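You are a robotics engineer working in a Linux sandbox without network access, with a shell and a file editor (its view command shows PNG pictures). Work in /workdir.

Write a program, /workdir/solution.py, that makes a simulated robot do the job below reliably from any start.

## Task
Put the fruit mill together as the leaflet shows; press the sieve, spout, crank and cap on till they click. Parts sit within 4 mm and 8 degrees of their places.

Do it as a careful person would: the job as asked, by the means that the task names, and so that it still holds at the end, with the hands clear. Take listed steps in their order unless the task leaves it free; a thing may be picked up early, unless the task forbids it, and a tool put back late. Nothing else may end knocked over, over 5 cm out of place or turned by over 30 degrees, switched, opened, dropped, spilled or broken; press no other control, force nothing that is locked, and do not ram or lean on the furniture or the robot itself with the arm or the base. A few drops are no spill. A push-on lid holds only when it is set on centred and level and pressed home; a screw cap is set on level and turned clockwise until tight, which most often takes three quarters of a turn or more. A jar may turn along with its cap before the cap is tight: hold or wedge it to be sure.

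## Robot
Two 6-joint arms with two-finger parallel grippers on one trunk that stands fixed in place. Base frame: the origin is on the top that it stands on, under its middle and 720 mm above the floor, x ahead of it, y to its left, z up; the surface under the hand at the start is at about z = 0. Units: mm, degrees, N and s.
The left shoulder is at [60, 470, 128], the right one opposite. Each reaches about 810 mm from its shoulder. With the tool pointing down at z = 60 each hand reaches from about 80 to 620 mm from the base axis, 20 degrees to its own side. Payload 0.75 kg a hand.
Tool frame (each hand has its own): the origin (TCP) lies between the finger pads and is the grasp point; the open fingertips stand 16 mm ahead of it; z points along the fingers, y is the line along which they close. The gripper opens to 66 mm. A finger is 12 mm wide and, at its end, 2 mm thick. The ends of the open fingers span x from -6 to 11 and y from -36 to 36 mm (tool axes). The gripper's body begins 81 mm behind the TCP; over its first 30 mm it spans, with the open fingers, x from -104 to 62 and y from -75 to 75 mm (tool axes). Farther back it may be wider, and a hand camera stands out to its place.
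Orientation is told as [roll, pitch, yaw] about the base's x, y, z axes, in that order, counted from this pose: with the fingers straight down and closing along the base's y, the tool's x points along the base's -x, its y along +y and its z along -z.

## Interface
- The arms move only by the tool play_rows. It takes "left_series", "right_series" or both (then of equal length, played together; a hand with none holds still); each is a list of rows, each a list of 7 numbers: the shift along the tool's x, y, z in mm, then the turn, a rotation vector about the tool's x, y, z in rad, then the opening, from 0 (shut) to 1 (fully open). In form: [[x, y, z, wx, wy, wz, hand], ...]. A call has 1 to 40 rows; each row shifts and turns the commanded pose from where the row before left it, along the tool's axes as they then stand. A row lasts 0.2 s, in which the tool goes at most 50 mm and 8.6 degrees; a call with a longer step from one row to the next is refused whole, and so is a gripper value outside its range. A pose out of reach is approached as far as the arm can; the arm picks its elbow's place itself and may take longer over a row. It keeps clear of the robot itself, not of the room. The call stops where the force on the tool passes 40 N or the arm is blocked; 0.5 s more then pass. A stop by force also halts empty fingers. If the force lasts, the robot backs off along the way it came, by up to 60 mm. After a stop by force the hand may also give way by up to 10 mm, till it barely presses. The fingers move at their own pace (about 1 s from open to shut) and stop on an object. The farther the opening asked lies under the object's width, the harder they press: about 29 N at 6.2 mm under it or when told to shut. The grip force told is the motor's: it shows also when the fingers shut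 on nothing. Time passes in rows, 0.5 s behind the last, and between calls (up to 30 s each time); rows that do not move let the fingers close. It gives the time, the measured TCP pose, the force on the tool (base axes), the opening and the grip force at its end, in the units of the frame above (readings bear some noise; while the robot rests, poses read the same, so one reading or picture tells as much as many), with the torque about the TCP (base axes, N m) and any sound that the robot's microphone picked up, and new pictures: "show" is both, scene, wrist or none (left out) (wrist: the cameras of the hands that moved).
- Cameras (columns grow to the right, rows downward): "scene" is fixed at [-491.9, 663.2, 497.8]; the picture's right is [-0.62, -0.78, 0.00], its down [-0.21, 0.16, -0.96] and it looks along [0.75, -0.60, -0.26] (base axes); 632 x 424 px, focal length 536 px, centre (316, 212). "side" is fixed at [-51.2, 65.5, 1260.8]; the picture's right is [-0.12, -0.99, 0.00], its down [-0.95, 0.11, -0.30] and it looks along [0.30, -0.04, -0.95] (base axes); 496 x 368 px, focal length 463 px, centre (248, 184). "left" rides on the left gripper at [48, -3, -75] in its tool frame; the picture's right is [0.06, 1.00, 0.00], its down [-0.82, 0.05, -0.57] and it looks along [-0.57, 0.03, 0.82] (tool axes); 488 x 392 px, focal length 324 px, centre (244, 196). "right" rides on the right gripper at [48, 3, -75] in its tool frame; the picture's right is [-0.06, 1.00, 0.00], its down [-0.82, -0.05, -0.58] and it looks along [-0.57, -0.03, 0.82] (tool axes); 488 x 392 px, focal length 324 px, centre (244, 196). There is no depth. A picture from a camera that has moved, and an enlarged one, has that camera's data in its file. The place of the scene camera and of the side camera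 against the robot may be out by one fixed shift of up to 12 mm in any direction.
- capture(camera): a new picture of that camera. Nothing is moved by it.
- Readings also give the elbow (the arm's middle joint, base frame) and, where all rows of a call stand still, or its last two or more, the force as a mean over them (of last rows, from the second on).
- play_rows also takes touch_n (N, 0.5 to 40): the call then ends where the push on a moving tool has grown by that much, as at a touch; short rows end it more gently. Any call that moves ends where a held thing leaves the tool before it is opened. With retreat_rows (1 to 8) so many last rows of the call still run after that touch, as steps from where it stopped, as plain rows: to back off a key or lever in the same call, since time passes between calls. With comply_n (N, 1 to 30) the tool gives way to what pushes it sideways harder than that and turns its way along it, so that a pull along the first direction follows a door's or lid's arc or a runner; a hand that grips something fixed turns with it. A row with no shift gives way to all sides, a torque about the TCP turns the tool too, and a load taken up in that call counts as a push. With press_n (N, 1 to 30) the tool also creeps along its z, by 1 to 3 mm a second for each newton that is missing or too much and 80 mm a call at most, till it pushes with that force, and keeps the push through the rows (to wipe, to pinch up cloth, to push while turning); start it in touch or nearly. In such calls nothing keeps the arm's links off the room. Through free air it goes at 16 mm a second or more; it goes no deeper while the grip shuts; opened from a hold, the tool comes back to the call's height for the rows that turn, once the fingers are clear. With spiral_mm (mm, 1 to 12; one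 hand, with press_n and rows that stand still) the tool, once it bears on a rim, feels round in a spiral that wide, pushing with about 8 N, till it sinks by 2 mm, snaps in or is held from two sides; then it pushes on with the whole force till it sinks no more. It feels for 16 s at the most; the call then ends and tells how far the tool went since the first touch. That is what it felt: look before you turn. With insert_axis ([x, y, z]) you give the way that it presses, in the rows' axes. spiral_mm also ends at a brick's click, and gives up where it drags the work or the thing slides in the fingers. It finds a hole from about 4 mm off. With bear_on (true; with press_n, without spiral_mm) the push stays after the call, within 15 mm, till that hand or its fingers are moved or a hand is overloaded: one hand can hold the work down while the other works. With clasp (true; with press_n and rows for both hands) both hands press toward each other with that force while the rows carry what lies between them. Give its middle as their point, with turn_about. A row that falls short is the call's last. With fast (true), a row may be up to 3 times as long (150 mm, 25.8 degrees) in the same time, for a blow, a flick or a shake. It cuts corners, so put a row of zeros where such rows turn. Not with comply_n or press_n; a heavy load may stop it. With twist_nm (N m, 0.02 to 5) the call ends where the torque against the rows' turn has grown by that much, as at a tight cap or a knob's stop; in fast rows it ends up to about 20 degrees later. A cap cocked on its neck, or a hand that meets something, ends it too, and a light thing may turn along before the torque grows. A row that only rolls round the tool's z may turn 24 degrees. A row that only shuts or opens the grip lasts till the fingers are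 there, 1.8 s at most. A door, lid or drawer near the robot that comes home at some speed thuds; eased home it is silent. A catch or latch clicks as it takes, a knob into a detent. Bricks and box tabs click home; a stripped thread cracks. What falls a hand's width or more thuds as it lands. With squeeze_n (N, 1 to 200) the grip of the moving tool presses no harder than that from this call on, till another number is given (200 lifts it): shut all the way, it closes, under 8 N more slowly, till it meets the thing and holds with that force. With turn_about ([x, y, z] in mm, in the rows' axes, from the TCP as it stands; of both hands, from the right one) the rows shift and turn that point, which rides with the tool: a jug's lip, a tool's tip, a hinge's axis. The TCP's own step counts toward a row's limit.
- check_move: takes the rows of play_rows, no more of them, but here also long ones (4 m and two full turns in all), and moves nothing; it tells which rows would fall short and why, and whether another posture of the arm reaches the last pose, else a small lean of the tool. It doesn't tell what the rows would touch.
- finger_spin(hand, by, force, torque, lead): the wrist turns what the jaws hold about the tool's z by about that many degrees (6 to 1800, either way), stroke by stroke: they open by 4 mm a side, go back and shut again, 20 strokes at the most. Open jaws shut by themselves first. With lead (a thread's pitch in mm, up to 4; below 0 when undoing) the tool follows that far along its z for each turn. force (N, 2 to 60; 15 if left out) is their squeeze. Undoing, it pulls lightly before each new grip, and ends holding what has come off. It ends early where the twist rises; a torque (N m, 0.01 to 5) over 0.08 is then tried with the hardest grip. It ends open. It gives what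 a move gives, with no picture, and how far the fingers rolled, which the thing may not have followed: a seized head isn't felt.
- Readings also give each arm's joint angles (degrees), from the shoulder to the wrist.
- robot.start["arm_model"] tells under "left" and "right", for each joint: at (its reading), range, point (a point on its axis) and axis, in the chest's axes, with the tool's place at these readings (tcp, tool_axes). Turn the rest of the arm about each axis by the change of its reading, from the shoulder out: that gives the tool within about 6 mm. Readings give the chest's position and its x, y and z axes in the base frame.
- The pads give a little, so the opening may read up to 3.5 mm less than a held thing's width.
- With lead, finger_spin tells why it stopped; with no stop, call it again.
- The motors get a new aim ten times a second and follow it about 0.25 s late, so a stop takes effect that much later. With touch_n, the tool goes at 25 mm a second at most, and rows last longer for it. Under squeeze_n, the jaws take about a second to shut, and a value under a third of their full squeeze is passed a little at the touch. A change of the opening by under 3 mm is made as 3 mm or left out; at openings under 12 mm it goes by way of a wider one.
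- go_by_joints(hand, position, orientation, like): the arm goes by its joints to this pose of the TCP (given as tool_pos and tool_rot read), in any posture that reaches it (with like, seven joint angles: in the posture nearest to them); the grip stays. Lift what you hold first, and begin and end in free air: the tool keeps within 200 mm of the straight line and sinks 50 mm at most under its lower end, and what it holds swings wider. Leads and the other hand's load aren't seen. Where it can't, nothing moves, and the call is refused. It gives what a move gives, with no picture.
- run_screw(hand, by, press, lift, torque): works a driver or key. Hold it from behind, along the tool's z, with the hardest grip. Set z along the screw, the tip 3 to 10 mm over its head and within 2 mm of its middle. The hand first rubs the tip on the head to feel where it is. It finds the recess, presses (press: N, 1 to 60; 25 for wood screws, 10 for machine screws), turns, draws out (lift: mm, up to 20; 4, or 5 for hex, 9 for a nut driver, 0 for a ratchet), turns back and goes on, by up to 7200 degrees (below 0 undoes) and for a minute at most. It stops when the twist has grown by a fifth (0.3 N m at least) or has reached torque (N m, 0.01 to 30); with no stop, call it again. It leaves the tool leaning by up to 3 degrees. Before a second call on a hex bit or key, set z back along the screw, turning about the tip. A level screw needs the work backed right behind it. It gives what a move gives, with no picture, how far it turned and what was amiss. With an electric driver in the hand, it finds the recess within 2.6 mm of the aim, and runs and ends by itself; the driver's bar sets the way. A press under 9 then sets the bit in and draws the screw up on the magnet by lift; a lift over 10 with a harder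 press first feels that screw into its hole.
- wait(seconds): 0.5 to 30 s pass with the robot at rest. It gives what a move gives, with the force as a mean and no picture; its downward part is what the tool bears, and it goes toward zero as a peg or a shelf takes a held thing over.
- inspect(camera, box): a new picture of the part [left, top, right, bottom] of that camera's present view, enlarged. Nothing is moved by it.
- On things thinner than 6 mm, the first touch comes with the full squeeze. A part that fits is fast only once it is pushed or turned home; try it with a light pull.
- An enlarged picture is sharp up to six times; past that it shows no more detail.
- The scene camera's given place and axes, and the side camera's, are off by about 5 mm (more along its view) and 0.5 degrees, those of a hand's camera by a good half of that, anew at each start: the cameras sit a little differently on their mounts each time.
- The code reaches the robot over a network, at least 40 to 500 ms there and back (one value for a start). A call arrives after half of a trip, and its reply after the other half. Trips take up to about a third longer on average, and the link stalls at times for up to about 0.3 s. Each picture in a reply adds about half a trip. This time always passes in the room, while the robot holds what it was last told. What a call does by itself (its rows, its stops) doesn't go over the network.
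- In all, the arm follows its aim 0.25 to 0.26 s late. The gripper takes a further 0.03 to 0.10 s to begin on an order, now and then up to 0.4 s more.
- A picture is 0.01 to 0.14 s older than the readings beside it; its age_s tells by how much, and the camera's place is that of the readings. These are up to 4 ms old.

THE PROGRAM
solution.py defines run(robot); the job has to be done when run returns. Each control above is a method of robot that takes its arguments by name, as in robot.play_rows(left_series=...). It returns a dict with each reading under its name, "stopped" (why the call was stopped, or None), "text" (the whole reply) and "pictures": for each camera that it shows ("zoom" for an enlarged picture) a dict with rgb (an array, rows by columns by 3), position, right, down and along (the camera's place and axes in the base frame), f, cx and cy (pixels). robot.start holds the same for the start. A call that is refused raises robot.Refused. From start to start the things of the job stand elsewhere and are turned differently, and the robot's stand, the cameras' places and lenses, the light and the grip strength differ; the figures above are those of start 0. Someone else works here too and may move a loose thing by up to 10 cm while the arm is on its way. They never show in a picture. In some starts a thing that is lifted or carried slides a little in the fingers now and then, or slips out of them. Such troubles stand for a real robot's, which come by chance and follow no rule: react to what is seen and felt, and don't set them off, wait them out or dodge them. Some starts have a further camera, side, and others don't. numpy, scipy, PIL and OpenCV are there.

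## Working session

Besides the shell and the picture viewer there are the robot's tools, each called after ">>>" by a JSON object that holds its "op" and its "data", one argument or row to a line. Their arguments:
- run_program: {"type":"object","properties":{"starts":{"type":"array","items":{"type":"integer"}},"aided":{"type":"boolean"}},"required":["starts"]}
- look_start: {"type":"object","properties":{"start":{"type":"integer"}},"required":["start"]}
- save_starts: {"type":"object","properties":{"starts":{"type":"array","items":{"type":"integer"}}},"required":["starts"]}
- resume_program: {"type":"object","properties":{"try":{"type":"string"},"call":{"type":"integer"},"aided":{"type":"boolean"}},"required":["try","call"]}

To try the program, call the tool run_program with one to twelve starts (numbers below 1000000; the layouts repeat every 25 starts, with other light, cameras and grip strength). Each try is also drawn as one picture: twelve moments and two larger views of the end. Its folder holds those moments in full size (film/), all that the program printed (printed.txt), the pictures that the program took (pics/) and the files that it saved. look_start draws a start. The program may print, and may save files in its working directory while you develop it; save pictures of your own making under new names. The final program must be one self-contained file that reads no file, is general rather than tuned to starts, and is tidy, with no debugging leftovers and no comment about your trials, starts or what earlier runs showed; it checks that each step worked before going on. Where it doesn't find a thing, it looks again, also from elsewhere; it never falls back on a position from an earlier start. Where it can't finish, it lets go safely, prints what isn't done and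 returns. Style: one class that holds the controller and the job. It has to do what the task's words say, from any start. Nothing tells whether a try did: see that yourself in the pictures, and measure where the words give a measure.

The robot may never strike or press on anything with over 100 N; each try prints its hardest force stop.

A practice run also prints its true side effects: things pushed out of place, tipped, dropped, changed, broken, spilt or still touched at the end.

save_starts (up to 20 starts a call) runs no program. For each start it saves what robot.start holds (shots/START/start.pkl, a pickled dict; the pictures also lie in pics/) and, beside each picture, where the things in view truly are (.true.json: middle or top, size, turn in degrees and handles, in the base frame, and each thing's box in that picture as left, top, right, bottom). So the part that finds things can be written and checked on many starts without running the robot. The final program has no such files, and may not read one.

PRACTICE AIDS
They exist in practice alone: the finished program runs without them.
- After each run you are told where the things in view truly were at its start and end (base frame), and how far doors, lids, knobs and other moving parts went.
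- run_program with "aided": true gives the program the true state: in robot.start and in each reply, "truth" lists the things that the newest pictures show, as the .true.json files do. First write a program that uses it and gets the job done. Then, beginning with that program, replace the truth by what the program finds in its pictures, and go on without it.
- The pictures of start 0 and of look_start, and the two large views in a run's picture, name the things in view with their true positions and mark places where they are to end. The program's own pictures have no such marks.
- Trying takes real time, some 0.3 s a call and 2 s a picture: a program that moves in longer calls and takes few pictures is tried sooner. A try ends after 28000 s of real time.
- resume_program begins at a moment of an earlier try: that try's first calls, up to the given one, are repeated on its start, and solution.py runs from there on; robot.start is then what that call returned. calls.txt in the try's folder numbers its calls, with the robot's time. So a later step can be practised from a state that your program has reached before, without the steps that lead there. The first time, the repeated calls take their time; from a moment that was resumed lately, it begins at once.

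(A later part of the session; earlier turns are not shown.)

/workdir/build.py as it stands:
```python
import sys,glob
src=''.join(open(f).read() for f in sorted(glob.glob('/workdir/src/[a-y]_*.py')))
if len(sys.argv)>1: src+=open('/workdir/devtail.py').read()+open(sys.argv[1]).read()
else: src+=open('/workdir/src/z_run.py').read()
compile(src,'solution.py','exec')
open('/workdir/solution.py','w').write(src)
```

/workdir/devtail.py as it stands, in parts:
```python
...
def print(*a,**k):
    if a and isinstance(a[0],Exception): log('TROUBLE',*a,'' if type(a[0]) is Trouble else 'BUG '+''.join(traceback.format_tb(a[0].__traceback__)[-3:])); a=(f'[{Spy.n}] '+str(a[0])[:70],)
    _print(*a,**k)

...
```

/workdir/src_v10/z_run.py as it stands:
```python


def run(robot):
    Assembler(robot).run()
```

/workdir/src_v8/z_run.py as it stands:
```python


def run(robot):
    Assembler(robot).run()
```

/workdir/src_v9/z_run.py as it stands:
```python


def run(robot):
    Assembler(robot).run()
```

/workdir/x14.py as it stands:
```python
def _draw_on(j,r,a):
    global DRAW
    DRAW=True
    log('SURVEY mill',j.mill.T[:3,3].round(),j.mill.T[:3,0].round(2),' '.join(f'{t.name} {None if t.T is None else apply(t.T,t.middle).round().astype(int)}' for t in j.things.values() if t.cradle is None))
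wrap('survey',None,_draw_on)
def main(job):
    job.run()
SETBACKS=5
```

View /workdir/pics/m.png

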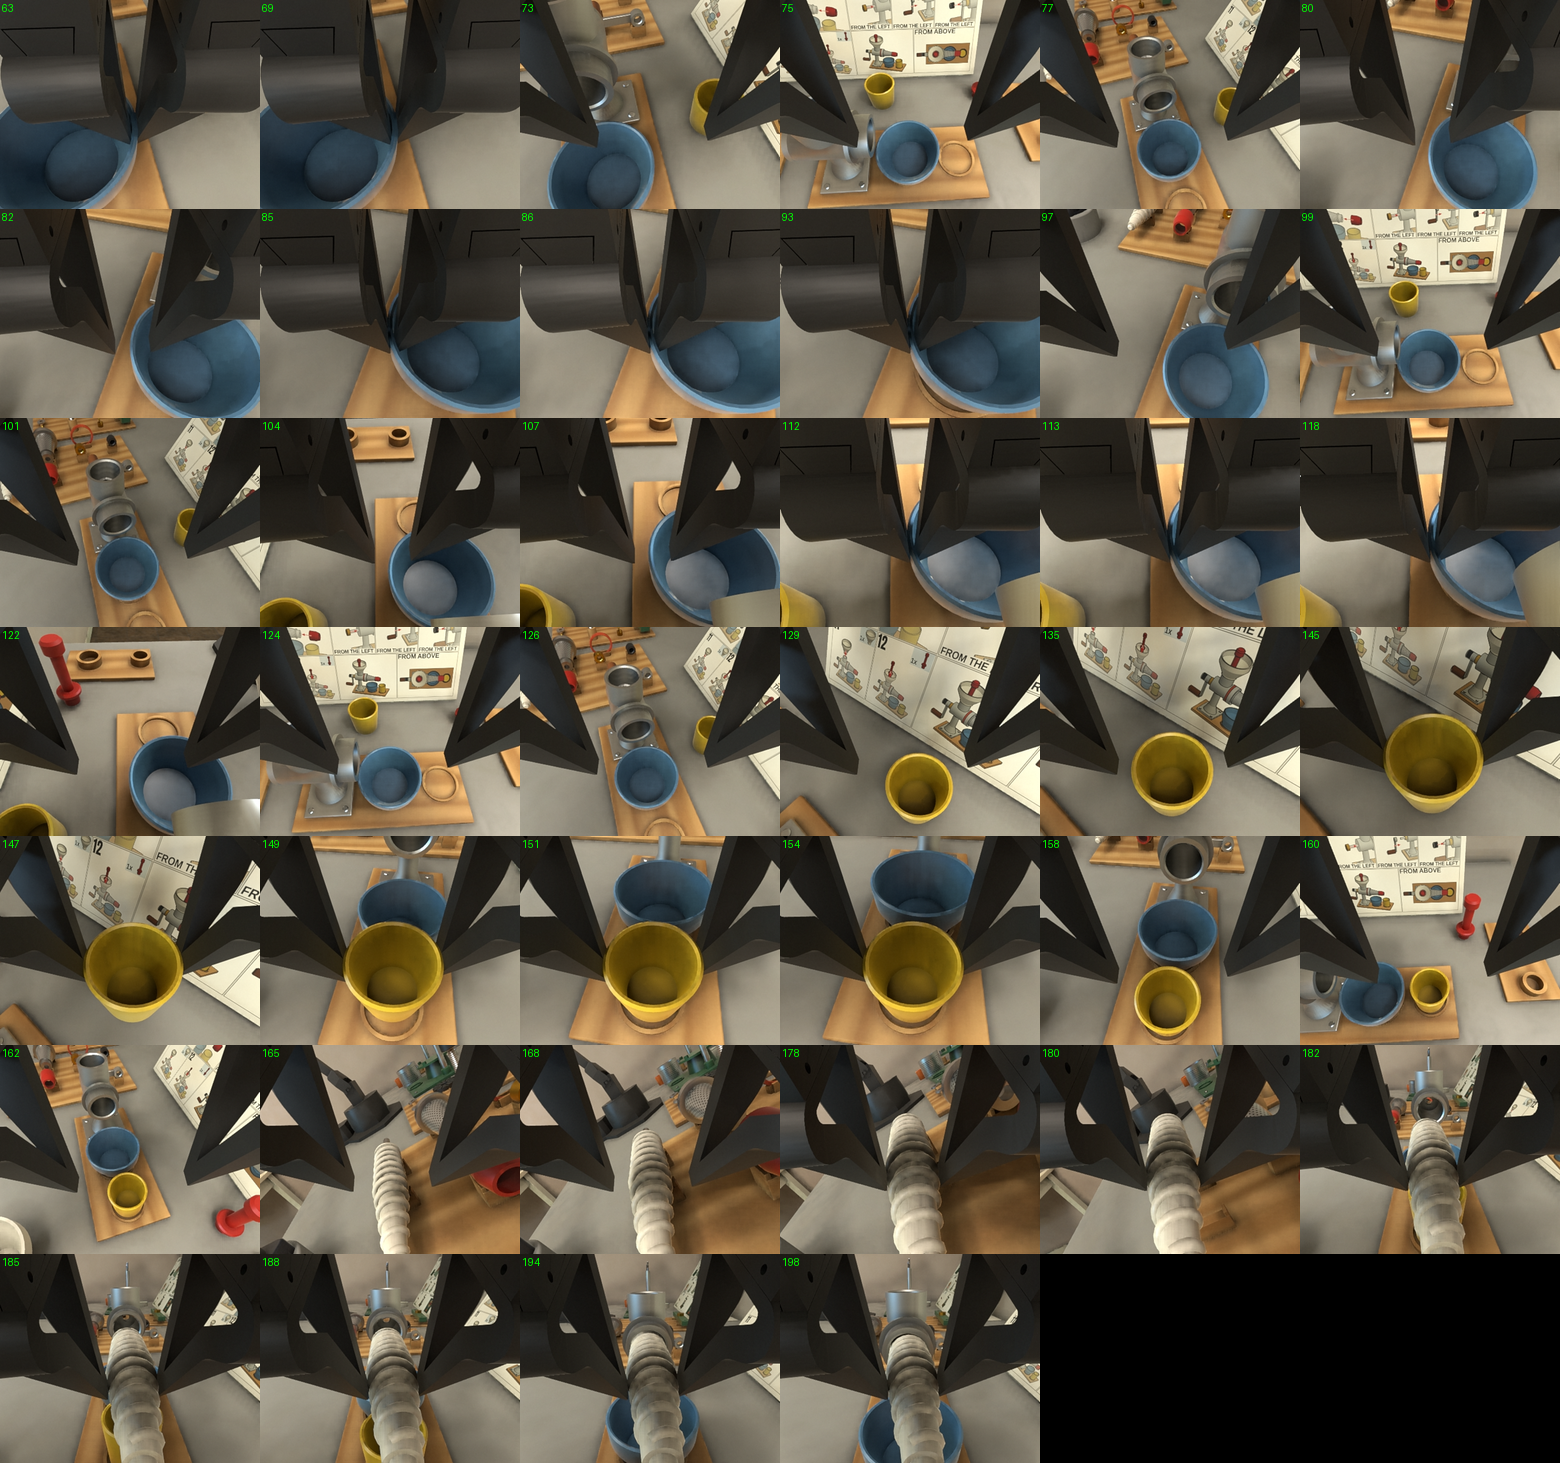

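```bash
cd /workdir && python3 raw2.py 077_start292 6 260 200 345; grep -n "def \|^class" src/g_job.py src/f_job.py
```

```text
(1560, 1045)
src/g_job.py:2:    def look_at(self, point, distance, count):
src/g_job.py:14:    def anchored(self, view):
src/g_job.py:23:    def open_hand(self, arm):
src/g_job.py:27:    def find_again(self, part):
src/g_job.py:42:    def expected(self, views, part):
src/g_job.py:55:    def locate(self, views, part, places):
src/g_job.py:64:        def best_of(fits):
src/g_job.py:86:    def berth(self, part):
src/g_job.py:93:    def obstacles(self, part, left_out=()):
src/g_job.py:98:    def plan(self, part, grasps, left_out=(), lift=LIFT):
src/g_job.py:114:    def stations(self, part, arms):
src/g_job.py:121:        def room_among(bodies):
src/g_job.py:139:    def stopover(self, part, holder=None, limit=np.inf, left_out=(), helps=lambda T: True):
src/g_job.py:143:        def best_few(grasps, rate):
src/g_job.py:151:        def cheapest(options, T):
src/g_job.py:178:    def next_move(self, part):
src/g_job.py:186:    def best_move(self, part):
src/g_job.py:203:    def feasible(self, part, left_out, other, T):
src/g_job.py:210:    def revise(self, arm):
src/g_job.py:226:    def racked(self, part):
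src/g_job.py:232:    def move_rack(self, T):
src/g_job.py:238:    def sight_rack(self, views, reach, pivot):
src/g_job.py:248:    def lose(self, part, T, why):
src/g_job.py:252:    def shows(self, view, part, found):
src/g_job.py:255:    def observe(self, view, part, reach):
src/g_job.py:269:    def reach_for(self, plan, shift=np.zeros(3)):
src/g_job.py:287:    def take(self, plan):
src/g_job.py:302:    def leave(self, arm, why):
src/g_job.py:308:    def check_load(self, arm, view, reach=0):
src/g_job.py:334:    def fetch(self, part):
src/g_job.py:347:    def sight_seat(self, arm, part, view, reach):
src/g_job.py:369:    def tool_for(self, plan, shift=0):
src/g_job.py:382:    def aim(self, plan, reach):
src/g_job.py:388:    def astray(self, plan, S):
src/g_job.py:393:    def to_go(self, plan, S):
src/g_job.py:396:    def engage(self, plan, S, gate):
src/g_job.py:409:    def insert(self, plan, S):
src/g_job.py:433:    def click(self, plan, S):
src/g_job.py:446:    def let_go(self, arm):
src/g_job.py:462:    def examine(self, arm, part, reach):
src/g_job.py:471:    def measure(self, parts, point, distance, count):
src/g_job.py:479:    def withdraw(self, arm):
src/g_job.py:484:    def put(self, plan):
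src/g_job.py:499:    def push_home(self, part):
src/g_job.py:514:    def sight_crank(self, arm, crank):
src/g_job.py:524:    def trim(self, crank):
src/g_job.py:546:    def misfit(self, part):
src/g_job.py:554:    def threaded(self, part):
src/g_job.py:559:    def sits(self, part):
src/g_job.py:569:    def recover(self):
src/g_job.py:583:    def due(self):
src/g_job.py:586:    def advance(self, part):
src/g_job.py:605:    def review(self):
src/g_job.py:614:    def assemble(self):
src/g_job.py:638:    def set_down(self, arm):
src/g_job.py:648:    def finish(self):
src/g_job.py:661:    def run(self):
src/f_job.py:15:class Assembler:
src/f_job.py:18:    def __init__(self, robot):
src/f_job.py:32:    def bodies(self, *left_out):
src/f_job.py:37:    def loose(self, thing):
src/f_job.py:41:    def screens(self, *left_out):
src/f_job.py:46:    def note(self, reply):
src/f_job.py:54:    def play(self, arm, commands, **options):
src/f_job.py:77:    def command(self, arm, commands, firm=True, **options):
src/f_job.py:83:    def follow(self, arm, path, shake=False, firm=True, **options):
src/f_job.py:93:    def press(self, arm, T, way, forces):
src/f_job.py:108:    def focus(self, arm):
src/f_job.py:113:    def offset(self, arm, goal):
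src/f_job.py:116:    def arrive(self, arm, path, gain=1.0):
src/f_job.py:121:    def forget_lag(self, arm):
src/f_job.py:125:    def restate(self, arm):
src/f_job.py:138:    def travel(self, arm, goal):
src/f_job.py:145:    def travel_alone(self, arm, goal):
src/f_job.py:154:    def straight(self, arm, T, pace):
src/f_job.py:163:    def line(self, arm, T, pace=6.0):
src/f_job.py:166:    def approach(self, arm, T, way, tolerance, tries=5):
src/f_job.py:178:    def set_grip(self, arm, gap, **options):
src/f_job.py:183:    def lookout(self, arm, place):
src/f_job.py:189:    def look(self, arm):
src/f_job.py:196:    def look_round(self, arm, attempt):
src/f_job.py:204:    def sight_mill(self, view, reach):
src/f_job.py:214:    def find_mill(self, views):
src/f_job.py:225:    def calibrate_arm(self, arm, views):
src/f_job.py:243:    def search(self, views, thing, ways, places, count, priors=(stiffness((15, 15, 4), (2, 2, 10)),)):
src/f_job.py:259:    def grounded(self, places, *left_out):
src/f_job.py:271:    def find(self, views, thing, places):
src/f_job.py:283:    def find_printed(self, views, thing, turns, places):
src/f_job.py:291:    def find_askew(self, views, part, places):
src/f_job.py:301:    def fence_off(self):
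src/f_job.py:307:    def survey(self, attempt):
```

View /workdir/pics/m.png

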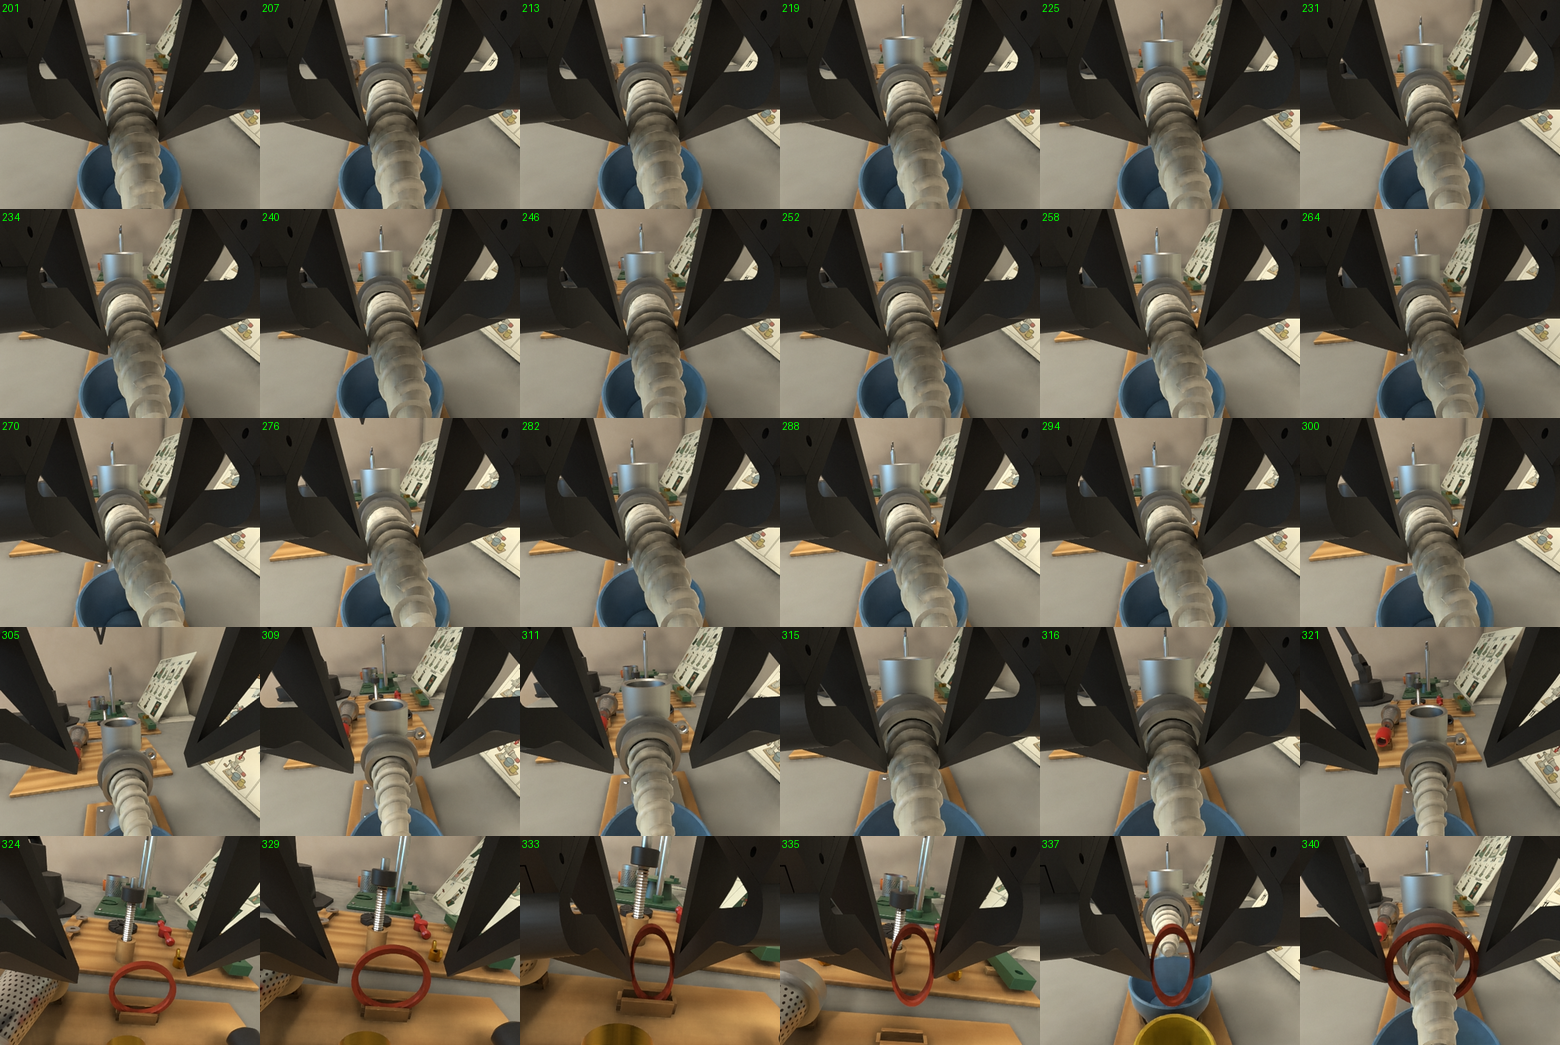

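```bash
cd /workdir && sed -n 345,512p src/g_job.py; sed -n 44,182p src/f_job.py
```

```text
    # ------------------------------------------------------------ putting a part on
    def sight_seat(self, arm, part, view, reach):
        """The shift from where the part's seat is thought to be to where this view has it."""
        held = [] if arm.load is None else [(part.shell, tool_pose(arm, view.q) @ arm.grip)]
        mouth = apply(self.mill.T @ part.place, part.lead - part.sense * part.gates[0] * EZ)
        prior, others = stiffness(2.5, 0.4), self.screens('mill') + held
        found = match([view], self.mill, self.mill.T, prior, others, reach, pivot=mouth)
        if found.score < 0.2 and found.points > 80:
            farther = match([view], self.mill, self.mill.T, prior, others, 40, pivot=mouth)
            if farther.score > max(found.score + 0.08, 0.2):
                found = farther
            elif found.score < 0.12 and held and not part.standing:
                raise Trouble(f'the seat of the {part.name} is not where it should be')
        shift = found.pivot - mouth if found.score > 0.15 else np.zeros(3)
        base = self.things[part.base]
        if base is not self.mill and held:
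            T = shifted(base.T, shift)
            found = match([view], base, T, stiffness(0.7, 0.7), self.screens(base.name) + held, pivot=mouth + shift)
            if found.score > 0.15:
                step = apply(found.T @ inverse(self.mill.T @ base.place), mouth) - mouth - shift
                shift = shift + step - found.T[:3, 2] * (step @ found.T[:3, 2])
        return shift

    def tool_for(self, plan, shift=0):
        """The tool's pose, near to the planned one, that lays the held part on its seat.

        A slant of the part in the fingers is made good as far as the arm can; the seat sets the rest straight."""
        arm, seat, R = plan.arm, plan.put @ inverse(plan.grasp.T), (plan.put @ plan.arm.grip)[:3, :3]
        turn = rotvec(seat[:3, :3] @ R.T if plan.part.keyed else swing(R[:, 2], seat[:3, 2]))
        T = pose(plan.berth.T[:3, 3] + shift + plan.part.bias * plan.berth.final, rotation(turn) @ R)
        left = np.linspace(0, 1, 6)
        lead = apply(T, plan.part.lead)
        S = np.array([nudge(np.r_[0, 0, 0, -share * turn], lead) @ T @ inverse(arm.grip) for share in left])
        cost = strain(arm, readings_for(arm, S)) + crowding(S, HAND_BODY, self.bodies(plan.part.name))
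        return S[np.argmin(cost + left * np.degrees(norm(turn)))]

    def aim(self, plan, reach):
        """Looks at the held part and its seat; gives the tool's pose for the seated part."""
        view = self.look(plan.arm)
        self.check_load(plan.arm, view, reach)
        return self.tool_for(plan, self.sight_seat(plan.arm, plan.part, view, reach))

    def astray(self, plan, S):
        """The shift that would bring the held part's leading end to its seat."""
        lead = apply(plan.arm.grip, plan.part.lead)
        return apply(S, lead) - apply(tool_pose(plan.arm), lead)

    def to_go(self, plan, S):
        return self.astray(plan, S) @ plan.berth.way

    def engage(self, plan, S, gate):
        """Tries the held part on, a little differently each time, till it passes the gate."""
        arm, way = plan.arm, plan.berth.way
        across, depth = unit(np.cross(way, EX + 0.3 * EZ)), min(6.5, gate - 1)
        for k in range(24):
            aside = about(way, 137.5 * k) @ across * 0.5 * np.sqrt(k)
            self.approach(arm, shifted(S, aside - (gate + 3.5) * way), way, 0.8, 4)
            self.follow(arm, self.straight(arm, shifted(S, aside - (gate - depth) * way), 2), firm=False)
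            S = self.aim(plan, 6)
            if self.to_go(plan, S) < max(gate - depth + 3, 6):
                return shifted(S, way * self.to_go(plan, S) - self.astray(plan, S))
        raise Trouble(f'the {plan.part.name} does not go on')

    def insert(self, plan, S):
        """Brings the held part through the narrow places that are still ahead and slides it home.

        Where it sticks far from home, that counts as one more narrow place."""
        arm, way, part = plan.arm, plan.berth.way, plan.part
        if part.standing:
            self.engage(plan, S, part.gates[0])
            return
        for gate in part.gates:
            if self.to_go(plan, S) > gate - 3:
                S = self.engage(plan, S, gate)
        self.sounds.clear()
        past = (0 if part.clicked else -2.5) if part.clicks else part.beyond - plan.grasp.short
        for _ in range(3):
            path = self.straight(arm, shifted(S, way * past), 2)
            touch = min(20 + 1.2 * drag(arm, S, way), 38)
            self.follow(arm, path[-5::-3][::-1] + path[-4:], firm=False, touch_n=touch)
            if self.to_go(plan, S) < 25:
                break
            S = self.aim(plan, 6)
            S = self.engage(plan, S, self.to_go(plan, S))
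        if part.clicks and not part.clicked:
            self.click(plan, S)

    def click(self, plan, S):
        """Presses till the part clicks. The auger passes a push from behind on to the sieve, so that is kept small."""
        part = plan.part
        most = 12.5 if plan.grasp.short else (16 if part.sense > 0 else 24) + 4 * min(part.presses, 2)
        part.presses += not plan.grasp.short
        if plan.arm.sure and not self.sounds:
            self.press(plan.arm, S, plan.berth.way, np.arange(0, most, 0.8 if part.sense > 0 else 2))
        part.clicked = 'snap' in self.sounds
        for name in ('sieve', 'crank')[:self.sounds.count('pop')]:
            popped = self.things[name]
            popped.T, popped.last = None, apply(self.berth(popped).T, popped.middle)
            popped.clicked = popped.done = False

    def let_go(self, arm):
        """Opens the fingers, draws back and looks at how the part has come to rest."""
        part, T, final = arm.load, tool_pose(arm), arm.plan.berth.final
        part.T, arm.load, arm.refuge = T @ arm.grip, None, backed(T, HOVER)
        self.set_grip(arm, opened(arm.grasp, 3.5), squeeze_n=200)
        self.withdraw(arm)
        self.set_grip(arm, WIDEST)
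        if not final:
            self.observe(self.look(arm), part, 24 if arm.grasp.soft else 10)
            return
        self.examine(arm, part, 24 if arm.grasp.soft else 10)
        if part.standing:
            self.measure([part], apply(part.T, part.middle), 250, 2)
            miss = (arm.plan.berth.T - part.T)[:3, 3] * (1, 1, 0)
            part.bias = (part.bias + miss / 2).clip(-4, 4)

    def examine(self, arm, part, reach):
        """Takes the place of a part on the mill from where the hand is."""
        view = self.look(arm)
        shift = self.sight_seat(arm, part, view, 8)
        if part.keyed:
            part.T = pose(part.T[:3, 3], self.berth(part).T[:3, :3])
        self.observe(view, part, reach)
        part.T = shifted(part.T, -shift)

    def measure(self, parts, point, distance, count):
        """Takes the places of parts on the mill from several views of a point."""
        views = self.look_at(point, distance, count)
        for part in parts:
            found = match(views, part, part.T, stiffness(3, 5), self.screens(part.name), 8)
            if found.points > 80 and found.score > 0.27:
                part.T = found.T

    def withdraw(self, arm):
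        refuge, arm.refuge = arm.refuge, None
        if refuge is not None:
            self.line(arm, refuge)

    def put(self, plan):
        """Carries the held part to its berth and leaves it there."""
        arm, berth, gates = plan.arm, plan.berth, plan.part.gates
        self.travel(arm, readings_for(arm, shifted(self.tool_for(plan), berth.entry)))
        if berth.final:
            S = self.aim(plan, 12)
            arm.refuge = tool_pose(arm)
            self.approach(arm, shifted(S, -berth.way * (gates[0] + 9)), berth.way, 1.5)
            self.insert(plan, self.aim(plan, 4))
        else:
            self.check_load(arm, self.look(arm), 12)
            self.approach(arm, shifted(self.tool_for(plan), 8 * EZ), -EZ, 1.0)
            self.follow(arm, self.straight(arm, shifted(self.tool_for(plan), -2 * EZ), 2), firm=False)
        self.let_go(arm)

    def push_home(self, part):
        """Takes hold of a part that is already on its way in, and brings it home."""
        part.pushes += 1
        plan = self.plan(part, part.holds, lift=0)
        if plan is None:
            raise Trouble(f'there is no way to push the {part.name} home')
        self.take(plan)
        S = self.aim(plan, 0)
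        plan.arm.refuge = shifted(S, plan.berth.entry)
        centred = shifted(S, -plan.berth.way * self.to_go(plan, S))
        if norm(self.astray(plan, centred)) > 4:
            self.line(plan.arm, centred, 2)
        self.insert(plan, S)
        self.let_go(plan.arm)

    # ------------------------------------------------------------ moving
    def note(self, reply):
        for arm in self.arms.values():
            arm.q = joints_for(arm.shoulder, read_pose(reply, arm.side))
            arm.gap, arm.force = reply[arm.side + '_finger_gap'], np.array(reply[arm.side + '_ft_force'], float)
        self.reply = reply
        self.sounds += re.findall('snap|pop', ' '.join(re.findall('heard:.*', reply['text'])))
        return reply

    def play(self, arm, commands, **options):
        """Sends joint commands as rows; tells whether they all ran."""
        poses = chain(arm.shoulder, np.array(commands))[0]
        for first in range(0, len(poses), 40):
            rows = []
            for T in poses[first:first + 40]:
                step = inverse(arm.aim) @ T
                count = int(max(norm(step[:3, 3]) / 45, norm(rotvec(step[:3, :3])) / 0.14)) + 1
                for target in [between(arm.aim, T, (k + 1) / count) for k in range(count)]:
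                    step = inverse(arm.aim) @ target
                    rows.append([float(x) for x in np.r_[step[:3, 3], rotvec(step[:3, :3]), arm.opening]])
                    arm.aim = target
            for k in range(0, len(rows), 40):
                series = {arm.side + '_series': rows[k:k + 40]}
                reply = self.note(self.robot.play_rows(**series, show='none', **options))
                fell_short = 'out of reach' in reply['text']
                if fell_short:
                    self.forget_lag(arm)
                if fell_short or reply['stopped']:
                    arm.aim, arm.adrift = read_pose(reply, arm.side), True
                    return False
        return True

    def command(self, arm, commands, firm=True, **options):
        """Firm: a stop on the way is a trouble."""
        arm.sure = self.play(arm, commands, **options)
        if firm and not arm.sure:
            raise Trouble(f'the {arm.side} arm was stopped: {self.reply["stopped"] or "out of reach"}')

    def follow(self, arm, path, shake=False, firm=True, **options):
        """Leads the readings along the postures, commanding each joint ahead by its friction."""
        path = np.array(path)
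        steps = np.diff(np.vstack([arm.q, path]), axis=0)
        ways = np.clip(steps / np.radians(0.02), -1, 1)
        for k in np.flatnonzero(~steps.any(1)):
            ways[k] = ways[k - 1]
        commands = list(path + arm.lag + ways * SLACK)
        self.command(arm, commands + [commands[-1] + shake * SHAKE, commands[-1]], firm, **options)

    def press(self, arm, T, way, forces):
        """Pushes toward a pose with each of the forces in turn, till something is heard; then lets up.

        Each joint is wound up by its share. The dip before each step makes the motors take up so small a change."""
        for force in forces:
            goal = readings_for(arm, shifted(T, way * ((tool_pose(arm)[:3, 3] - T[:3, 3]) @ way)))
            wind = jacobian(arm.shoulder, goal, self.focus(arm))[:3].T @ way / STIFFNESS
            rates = readings_for(arm, shifted(T, way)) - readings_for(arm, T)
            slack = np.clip(rates / np.radians(0.05), -1, 1) * SLACK
            self.command(arm, [goal + arm.lag + slack + f * wind for f in (force - 6, force, force)], False)
            if self.sounds or not arm.sure:
                break
        if arm.sure:
            self.command(arm, [arm.q + arm.lag + force * wind / 2, arm.q + arm.lag], False)

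    def focus(self, arm):
        """The point of the tool or its load that matters most."""
        T = chain(arm.shoulder, arm.q)[0]
        return apply(T, FINGERTIP) if arm.load is None else apply(T @ arm.grip, arm.load.lead)

    def offset(self, arm, goal):
        return jacobian(arm.shoulder, arm.q, self.focus(arm))[:3] @ (goal - arm.q)

    def arrive(self, arm, path, gain=1.0):
        """Follows a path through free air and learns from its end how far the joints sag."""
        self.follow(arm, path, True)
        arm.lag = (arm.lag + gain * (path[-1] - arm.q)).clip(-0.045, 0.045)

    def forget_lag(self, arm):
        """Keeps only so much of the learnt sag as weight can account for."""
        arm.lag = arm.lag.clip(-0.012, 0.012) * (0, 1, 1, 0, 0, 0)

    def restate(self, arm):
        """Rows add up from the last command, which a stop or a limit may have changed; this names it outright."""
        self.forget_lag(arm)
        T = chain(arm.shoulder, arm.q + arm.lag)[0]
        orientation = Rotation.from_matrix(T[:3, :3] @ DOWN).as_euler('xyz', degrees=True)
        try:
            self.note(self.robot.go_by_joints(hand=arm.side, position=T[:3, 3].tolist(),
                                              orientation=orientation.tolist(),
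                                              like=list(self.reply[arm.side + '_joint angles'])))
        except self.robot.Refused:
            return
        arm.aim, arm.adrift = T, False

    def travel(self, arm, goal):
        """Goes to a posture round whatever is in the way."""
        for other in self.arms.values():
            if other is not arm and abs(other.q - self.lookout(other, HOME)).max() > 0.2:
                self.travel_alone(other, self.lookout(other, HOME))
        self.travel_alone(arm, goal)

    def travel_alone(self, arm, goal):
        if arm.adrift or abs(arm.lag[0]) > 0.018 or abs(arm.lag).max() > 0.035:
            self.restate(arm)
        path = find_route(arm, goal, self.bodies(), self.random)
        if path is None:
            raise Trouble(f'no free way for the {arm.side} arm')
        before = path[-2] if len(path) > 1 else arm.q
        self.arrive(arm, list(path[:-1]) + [before + share * (goal - before) for share in (0.6, 0.9, 1)])

    def straight(self, arm, T, pace):
        """Postures on the straight way to a pose."""
        start = tool_pose(arm)
        count = int(max(norm(T[:3, 3] - start[:3, 3]) / pace, norm(rotvec(T[:3, :3] @ start[:3, :3].T)) / 0.05)) + 1
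        path = readings_for(arm, np.array([between(start, T, (k + 1) / count) for k in range(count)]))
        if ease(arm, path).min() < -1:
            raise Trouble(f'a pose is beyond the {arm.side} arm')
        return list(path)

    def line(self, arm, T, pace=6.0):
        self.follow(arm, self.straight(arm, T, pace))

    def approach(self, arm, T, way, tolerance, tries=5):
        """Comes up to a pose, always from the same side so that friction acts alike; gives how far off it ends."""
        goal, start = readings_for(arm, T), shifted(T, -7 * way)
        lead = goal - readings_for(arm, start)
        lead[1:3] = np.copysign(np.maximum(abs(lead[1:3]), 0.008), lead[1:3])
        for k in range(tries):
            path = self.straight(arm, start, 4)[:-1] + [goal - share * lead for share in (1, 1, 1, 0.7, 0.4, 0.15, 0)]
            self.arrive(arm, path, 0.5 if k else 0.9)
            if norm(self.offset(arm, goal)) < tolerance:
                break
        return norm(self.offset(arm, goal))

    def set_grip(self, arm, gap, **options):
        arm.opening = float(np.clip(gap / WIDEST, 0, 1))
        self.play(arm, [joints_for(arm.shoulder, arm.aim)] * 6, **options)

    # ------------------------------------------------------------ looking
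```

```bash
cd /workdir && python3 build.py x14.py && wc -l solution.py
```

```text
2491 solution.py
```

>>> {"op": "run_program", "data": {
  "starts": [292]
}}

```text
start 292: the program ran to its end; ended at 1114 s after 437 calls; force stops 0; side effects: none; picture: runs/078_start292/film.png
truly, at the start (base frame, mm): pulp bowl middle [130.0, -162.0, 24.0], turned -88.0 degrees; peel cup middle [429.0, -174.0, 26.0], turned -80.0 degrees; auger middle [131.0, 75.0, 40.0], turned -94.0 degrees; mill seal middle [299.0, 155.0, 40.0], turned -11.0 degrees; brass collar middle [286.0, 100.0, 40.0], turned -122.0 degrees; hopper middle [139.0, -325.0, 37.0], turned 135.0 degrees; pusher middle [430.0, -365.0, 49.0], turned -12.0 degrees; cone sieve middle [210.0, 128.0, 40.0], turned 90.0 degrees; peel spout middle [213.0, 27.0, 40.0], turned 90.0 degrees; crank middle [341.0, 27.0, 41.0], turned 2.0 degrees; crank cap middle [365.0, 112.0, 40.0], turned 96.0 degrees; drying rack middle [259.0, 79.0, 17.0], turned -88.0 degrees; spindle middle [285.0, 257.0, 65.0], turned -90.0 degrees; leaflet middle [584.0, -160.0, 133.0], turned -90.0 degrees; hopper holder middle [375.0, -455.0, 11.0], turned -90.0 degrees; wing nut middle [200.0, 254.0, 19.0], turned -90.0 degrees
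truly, at the end (base frame, mm): pulp bowl middle [307.0, -215.0, 32.0], turned -74.0 degrees; peel cup middle [306.0, -291.0, 34.0], turned 22.0 degrees; auger middle [305.0, -156.0, 104.0], turned 180.0 degrees; mill seal middle [305.0, -167.0, 104.0], turned -180.0 degrees; brass collar middle [305.0, -94.0, 104.0], turned -180.0 degrees; hopper middle [305.0, -135.0, 168.0], turned 105.0 degrees; pusher middle [305.0, -134.0, 186.0], turned -157.0 degrees; cone sieve middle [305.0, -214.0, 105.0], turned 0.0 degrees; peel spout middle [305.0, -264.0, 105.0], turned 2.0 degrees; crank middle [304.0, -56.0, 72.0], turned -4.0 degrees; crank cap middle [305.0, -63.0, 104.0], turned -179.0 degrees; spindle middle [285.0, 257.0, 65.0], turned -90.0 degrees; drain disc middle [280.0, 372.0, 13.0], turned -90.0 degrees; hopper holder middle [375.0, -455.0, 11.0], turned -90.0 degrees; press handle middle [365.0, 362.0, 17.0], turned -90.0 degrees; washer middle [195.0, 382.0, 19.0], turned -90.0 degrees
The mill is put together.
calls 437 real 631
```

```bash
cd /workdir && cat > probe.py <<'E'
def run(robot):
    print(robot.start['text'][:1500])
    for cam in ('right', 'scene'):
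        r = robot.capture(camera=cam)
        for t in r.get('truth', []):
            if any(k in str(t.get('name')) for k in ('auger', 'mill')):
                print(cam, t)
E
cp probe.py solution.py; grep -n "auger" src/c_things.py src/e_plans.py | head -30; sed -n 1,60p src/c_things.py
```

```text
src/c_things.py:108:        make_thing('auger', [lathe(shaft + [(16.7, 5.1), (12.6, 5.1, 0), (12.6, 74.2, 0), (5, 137.5), (0, 137.5)]),
src/e_plans.py:81:        auger=method(-1, [118.7, 69.5, 43.0], 'mill', round_grasps(-1, 0, 82, 29, slants, [8]), beyond=3.5,
src/e_plans.py:90:        collar=method(1, [38.5], 'auger', round_grasps(1, 0, 5, 23.4, slants + (0, -10), [5, 3.5, 2.5, 1.5]),
src/e_plans.py:94:        crank=method(1, [26.3], 'auger',
src/e_plans.py:102:        cap=method(1, [12.2], 'auger', round_grasps(1, 0, 8, 21.2, (15, 25, 5, 35, -5, -15, 50), [5, 3.5, 2.5]),


# ---------------------------------------------------------------- the things of the job (mm)
# Mill frame: origin on the table under the column, x toward the mouth. A part's z is its axis.
AXIS_HEIGHT = 104.9
BOARD = 7.2
KNOB = 65.2 * EX
LEVEL = about(EY, 90)
CRADLED = np.array([[0, 0, 1], [-1, 0, 0], [0, -1, 0.0]])


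def sleeve(outer, inner, z0, z1, **options):
    return lathe([(inner, z0), (outer, z0), (outer, z1), (inner, z1), (inner, z0)], **options)


def ring_on_board(outer, inner, top, x, y):
    return lathe([(outer + 1, BOARD), (outer, BOARD, 0.5), (outer, top), (inner, top), (inner, BOARD, 0.5),
                  (inner - 1, BOARD)], pose((x, y, 0)))


def patch(xs, ys, z):
    return np.array([(x, y, z) for x in xs for y in ys], float)


def band(radius, zs, count=6):
    return np.array([(radius * np.cos(a), radius * np.sin(a), z) for z in zs
                     for a in np.arange(count) * 2 * np.pi / count])


def make_thing(name, solids, colours, **facts):
    """Colours: for each tint, points inside the thing's outline ('bare' for points outside its wood)."""
    corners = np.vstack([apply(s.at, band(r, [z], 24)) for s in solids if s.kind == 'lathe' for r, z in s.rz]
                        + [s.points for s in solids if s.kind != 'lathe'])
    middle = (corners.min(0) + corners.max(0)) / 2
    known = dict(shell=solids, T=None, place=None, cradle=None, done=False, halo=len(colours) == 1,
                 round=all(s.kind == 'cord' or (s.kind == 'lathe' and not s.at[:2, 3].any()) for s in solids))
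    return Bag(**{**known, **facts}, name=name, solids=solids, colours=colours, corners=corners, middle=middle,
               radius=np.linalg.norm(corners - middle, axis=1).max())


def make_mill():
    solids = [block((-47.8, 202.1), (-55.8, 55.8), (0, BOARD), fillet=1.0),
              block((-32.9, 32.9), (-40, 40), (4.2, 13.1), fillet=0.8, spacing=3.1),
              lathe([(30, 13.1), (23.8, 13.1), (12.6, 39.2, 0), (12.6, 87)]),
              lathe([(5.3, -28.2), (22.9, -28.2), (22.9, 30.7, 0.5), (27.8, 30.7), (27.8, 34.9), (22.9, 34.9, 0.5),
                     (22.9, 52), (18.8, 52), (17.1, 50.3), (17.1, -17.5, 0), (5.3, -17.5, 0), (5.3, -28.2)],
                    pose((0, 0, AXIS_HEIGHT), LEVEL)),
              lathe([(21, 117), (21, 152), (16.6, 152), (16.3, 151.7), (16.3, 129)], pose((8.1, 0, 0))),
              ring_on_board(35.3, 31.9, 11, 88.1, 0), ring_on_board(27.3, 24.1, 11, 165.2, 0)]
    solids += [lathe([(4.1, 13.1), (4.1, 13.8, 0.5), (0, 13.8)], pose((x, y, 0))) for x in (-24, 24) for y in (-31, 31)]
    steel = np.vstack([patch((-20, 20), (-25, 25), 13), patch([0], [0], 45), patch([0], [0], 70),
                       patch((-15, 10, 35), [0], AXIS_HEIGHT), patch([8], [0], 135)])
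    bare = np.vstack([patch(range(-30, 200, 45), (-74, 74), 0), patch([220], (-35, 0, 35), 0)])
    return make_thing('mill', solids, dict(wood=patch(range(50, 200, 28), (-44, 0, 44), BOARD), steel=steel, bare=bare))


def make_rack():
    cradles = [(-42.3, -33.5, -127.5, 15.3, 31.7), (13, 20.8, -127.5, 15.3, 31.7), (-93.5, -84.7, -47.5, 19.4, 17),
               (-18.1, -10.3, -47.5, 13.4, 33.3), (36, 53.6, -47.5, 14.9, 29.7), (-25, -15.4, 27.5, 13, 34.2),
               (-34.9, -25.1, 107.5, 12.1, 33.9), (73.2, 82.8, 112.3, 12.2, 33.8), (27.1, 63, 47.4, 12.1, 34.1),
```

>>> {"op": "resume_program", "data": {
  "try": "077_start292",
  "call": 200,
  "aided": true
}}

```text
start 292: the program ran to its end; ended at 525 s after 2 calls; force stops 0; side effects: mill auger is still touched; picture: runs/079_start292/film.png
truly, at the start (base frame, mm): pulp bowl middle [130.0, -162.0, 24.0], turned -88.0 degrees; peel cup middle [429.0, -174.0, 26.0], turned -80.0 degrees; auger middle [131.0, 75.0, 40.0], turned -94.0 degrees; mill seal middle [299.0, 155.0, 40.0], turned -11.0 degrees; brass collar middle [286.0, 100.0, 40.0], turned -122.0 degrees; hopper middle [139.0, -325.0, 37.0], turned 135.0 degrees; pusher middle [430.0, -365.0, 49.0], turned -12.0 degrees; cone sieve middle [210.0, 128.0, 40.0], turned 90.0 degrees; peel spout middle [213.0, 27.0, 40.0], turned 90.0 degrees; crank middle [341.0, 27.0, 41.0], turned 2.0 degrees; crank cap middle [365.0, 112.0, 40.0], turned 96.0 degrees; drying rack middle [259.0, 79.0, 17.0], turned -88.0 degrees; spindle middle [285.0, 257.0, 65.0], turned -90.0 degrees; leaflet middle [584.0, -160.0, 133.0], turned -90.0 degrees; hopper holder middle [375.0, -455.0, 11.0], turned -90.0 degrees; wing nut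 middle [200.0, 254.0, 19.0], turned -90.0 degrees
truly, at the end (base frame, mm): pulp bowl middle [306.0, -215.0, 32.0], turned -66.0 degrees; peel cup middle [306.0, -291.0, 34.0], turned -23.0 degrees; auger middle [307.0, -199.0, 106.0], turned 176.0 degrees; mill seal middle [299.0, 155.0, 41.0], turned -178.0 degrees; brass collar middle [286.0, 100.0, 40.0], turned 63.0 degrees; hopper middle [139.0, -325.0, 37.0], turned 135.0 degrees; pusher middle [430.0, -365.0, 49.0], turned -12.0 degrees; cone sieve middle [210.0, 128.0, 40.0], turned 92.0 degrees; peel spout middle [213.0, 27.0, 40.0], turned 92.0 degrees; crank middle [341.0, 27.0, 41.0], turned 2.0 degrees; crank cap middle [365.0, 112.0, 40.0], turned -88.0 degrees; hopper holder middle [375.0, -455.0, 11.0], turned -90.0 degrees; leaflet middle [584.0, -160.0, 133.0], turned -90.0 degrees; spindle middle [285.0, 257.0, 65.0], turned -90.0 degrees; drain disc middle [280.0, 372.0, 13.0], turned -90.0 degrees; drying rack middle [259.0, 79.0, 17.0], turned -88.0 degrees
time: 523.8
left_tool_pos: [294.4, 471.5, 335.8]
left_tool_rot: [-0.2, -0.7, 0.2]
left_ft_force: [-0.1, 0.5, -0.1]
left_mean force: [0.06, 0.23, 0.16]
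left_torque: [0.02, -0.04, 0.0]
left_finger_gap: 66.0
left_gripper_force: 0.0
left_joint angles: [-0.6, -20.4, 0.0, 89.8, 0.3, 109.9, -0.3]
left_elbow: [11.0, 469.9, 430.0]
right_tool_pos: [308.3, -238.1, 119.4]
right_tool_rot: [-0.6, -29.1, 89.4]
right_ft_force: [-10.0, -21.4, 3.4]
right_mean force: [-8.72, -21.23, 3.14]
right_torque: [-0.1, 0.3, 0.4]
right_finger_gap: 29.9
right_gripper_force: 33.0
right_joint angles: [28.8, -8.6, 0.0, 126.3, 32.4, 51.3, -78.7]
right_elbow: [72.1, -462.9, 434.0]
right joints allow a turn about the tool's z of: [250.0, -90.0]
chest position: [-0.3, 0.2, 128.2]
chest axes: [[1.0, 0.0, 0.0], [0.0, 1.0, 0.0], [0.0, 0.0, 1.0]]
right {'name': 'auger', 'centre': [307.0, -199.0, 106.0], 'size': [32.0, 32.0, 188.0], 'yaw': 176.0, 'tilt': 93, 'foot_top_z': [79.0, 134.0]}
right {'name': 'mill seal', 'centre': [299.0, 155.0, 41.0], 'size': [54.0, 54.0, 6.0], 'yaw': -178.0, 'tilt': 90, 'foot_top_z': [14.0, 68.0]}
scene {'name': 'auger', 'centre': [307.0, -199.0, 106.0], 'size': [32.0, 32.0, 188.0], 'yaw': 176.0, 'tilt': 93, 'foot_top_z': [79.0, 134.0]}
scene {'name': 'mill seal', 'centre': [299.0, 155.0, 41.0], 'size': [54.0, 54.0, 6.0], 'yaw': -178.0, 'tilt': 90, 'foot_top_z': [14.0, 68.0]}
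```

>>> {"op": "resume_program", "data": {
  "try": "077_start292",
  "call": 281,
  "aided": true
}}

```text
start 292: the program ran to its end; ended at 722 s after 2 calls; force stops 12, the hardest at 40 N; side effects: mill auger is still touched; picture: runs/080_start292/film.png
truly, at the start (base frame, mm): pulp bowl middle [130.0, -162.0, 24.0], turned -88.0 degrees; peel cup middle [429.0, -174.0, 26.0], turned -80.0 degrees; auger middle [131.0, 75.0, 40.0], turned -94.0 degrees; mill seal middle [299.0, 155.0, 40.0], turned -11.0 degrees; brass collar middle [286.0, 100.0, 40.0], turned -122.0 degrees; hopper middle [139.0, -325.0, 37.0], turned 135.0 degrees; pusher middle [430.0, -365.0, 49.0], turned -12.0 degrees; cone sieve middle [210.0, 128.0, 40.0], turned 90.0 degrees; peel spout middle [213.0, 27.0, 40.0], turned 90.0 degrees; crank middle [341.0, 27.0, 41.0], turned 2.0 degrees; crank cap middle [365.0, 112.0, 40.0], turned 96.0 degrees; drying rack middle [259.0, 79.0, 17.0], turned -88.0 degrees; spindle middle [285.0, 257.0, 65.0], turned -90.0 degrees; leaflet middle [584.0, -160.0, 133.0], turned -90.0 degrees; hopper holder middle [375.0, -455.0, 11.0], turned -90.0 degrees; wing nut middle [200.0, 254.0, 19.0], turned -90.0 degrees
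truly, at the end (base frame, mm): pulp bowl middle [306.0, -215.0, 32.0], turned -66.0 degrees; peel cup middle [306.0, -291.0, 34.0], turned -23.0 degrees; auger middle [306.0, -199.0, 107.0], turned 174.0 degrees; mill seal middle [299.0, 155.0, 41.0], turned -178.0 degrees; brass collar middle [286.0, 100.0, 40.0], turned 63.0 degrees; hopper middle [139.0, -325.0, 37.0], turned 135.0 degrees; pusher middle [430.0, -365.0, 49.0], turned -12.0 degrees; cone sieve middle [210.0, 128.0, 40.0], turned 92.0 degrees; peel spout middle [213.0, 27.0, 40.0], turned 92.0 degrees; crank middle [341.0, 27.0, 41.0], turned 2.0 degrees; crank cap middle [365.0, 112.0, 40.0], turned -88.0 degrees; hopper holder middle [375.0, -455.0, 11.0], turned -90.0 degrees; leaflet middle [584.0, -160.0, 133.0], turned -90.0 degrees; spindle middle [285.0, 257.0, 65.0], turned -90.0 degrees; drain disc middle [280.0, 372.0, 13.0], turned -90.0 degrees; drying rack middle [259.0, 79.0, 17.0], turned -88.0 degrees
time: 720.4
left_tool_pos: [294.4, 471.6, 335.8]
left_tool_rot: [-0.2, -0.7, 0.2]
left_ft_force: [-0.1, 0.5, -0.1]
left_mean force: [0.12, 0.61, 0.4]
left_torque: [0.02, -0.04, 0.0]
left_finger_gap: 66.0
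left_gripper_force: 0.0
left_joint angles: [-0.6, -20.4, 0.0, 89.8, 0.2, 109.9, -0.3]
left_elbow: [11.0, 469.9, 430.0]
right_tool_pos: [306.5, -238.1, 120.4]
right_tool_rot: [0.1, -34.7, 83.3]
right_ft_force: [-0.2, 0.6, 0.7]
right_mean force: [-14.75, -35.71, 5.65]
right_torque: [-0.14, 0.0, 0.07]
right_finger_gap: 30.6
right_gripper_force: 33.0
right_joint angles: [27.0, -10.9, 0.0, 130.7, 40.4, 47.1, -81.2]
right_elbow: [62.1, -468.9, 434.0]
right joints allow a turn about the tool's z of: [250.0, -90.0]
chest position: [-0.3, 0.2, 128.2]
chest axes: [[1.0, 0.0001, 0.0], [-0.0001, 1.0, 0.0], [0.0, 0.0, 1.0]]
stops so far: 12, the hardest at 40 N
stopped in row 7 (right hand): the force on the tool passed its limit at 40 N (the readings are from after the stop); the commanded pose is now the measured one
right {'name': 'auger', 'centre': [306.0, -199.0, 107.0], 'size': [32.0, 32.0, 188.0], 'yaw': 174.0, 'tilt': 94, 'foot_top_z': [79.0, 135.0]}
right {'name': 'mill seal', 'centre': [299.0, 155.0, 41.0], 'size': [54.0, 54.0, 6.0], 'yaw': -178.0, 'tilt': 90, 'foot_top_z': [14.0, 68.0]}
scene {'name': 'auger', 'centre': [306.0, -199.0, 107.0], 'size': [32.0, 32.0, 188.0], 'yaw': 174.0, 'tilt': 94, 'foot_top_z': [79.0, 135.0]}
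scene {'name': 'mill seal', 'centre': [299.0, 155.0, 41.0], 'size': [54.0, 54.0, 6.0], 'yaw': -178.0, 'tilt': 90, 'foot_top_z': [14.0, 68.0]}
```

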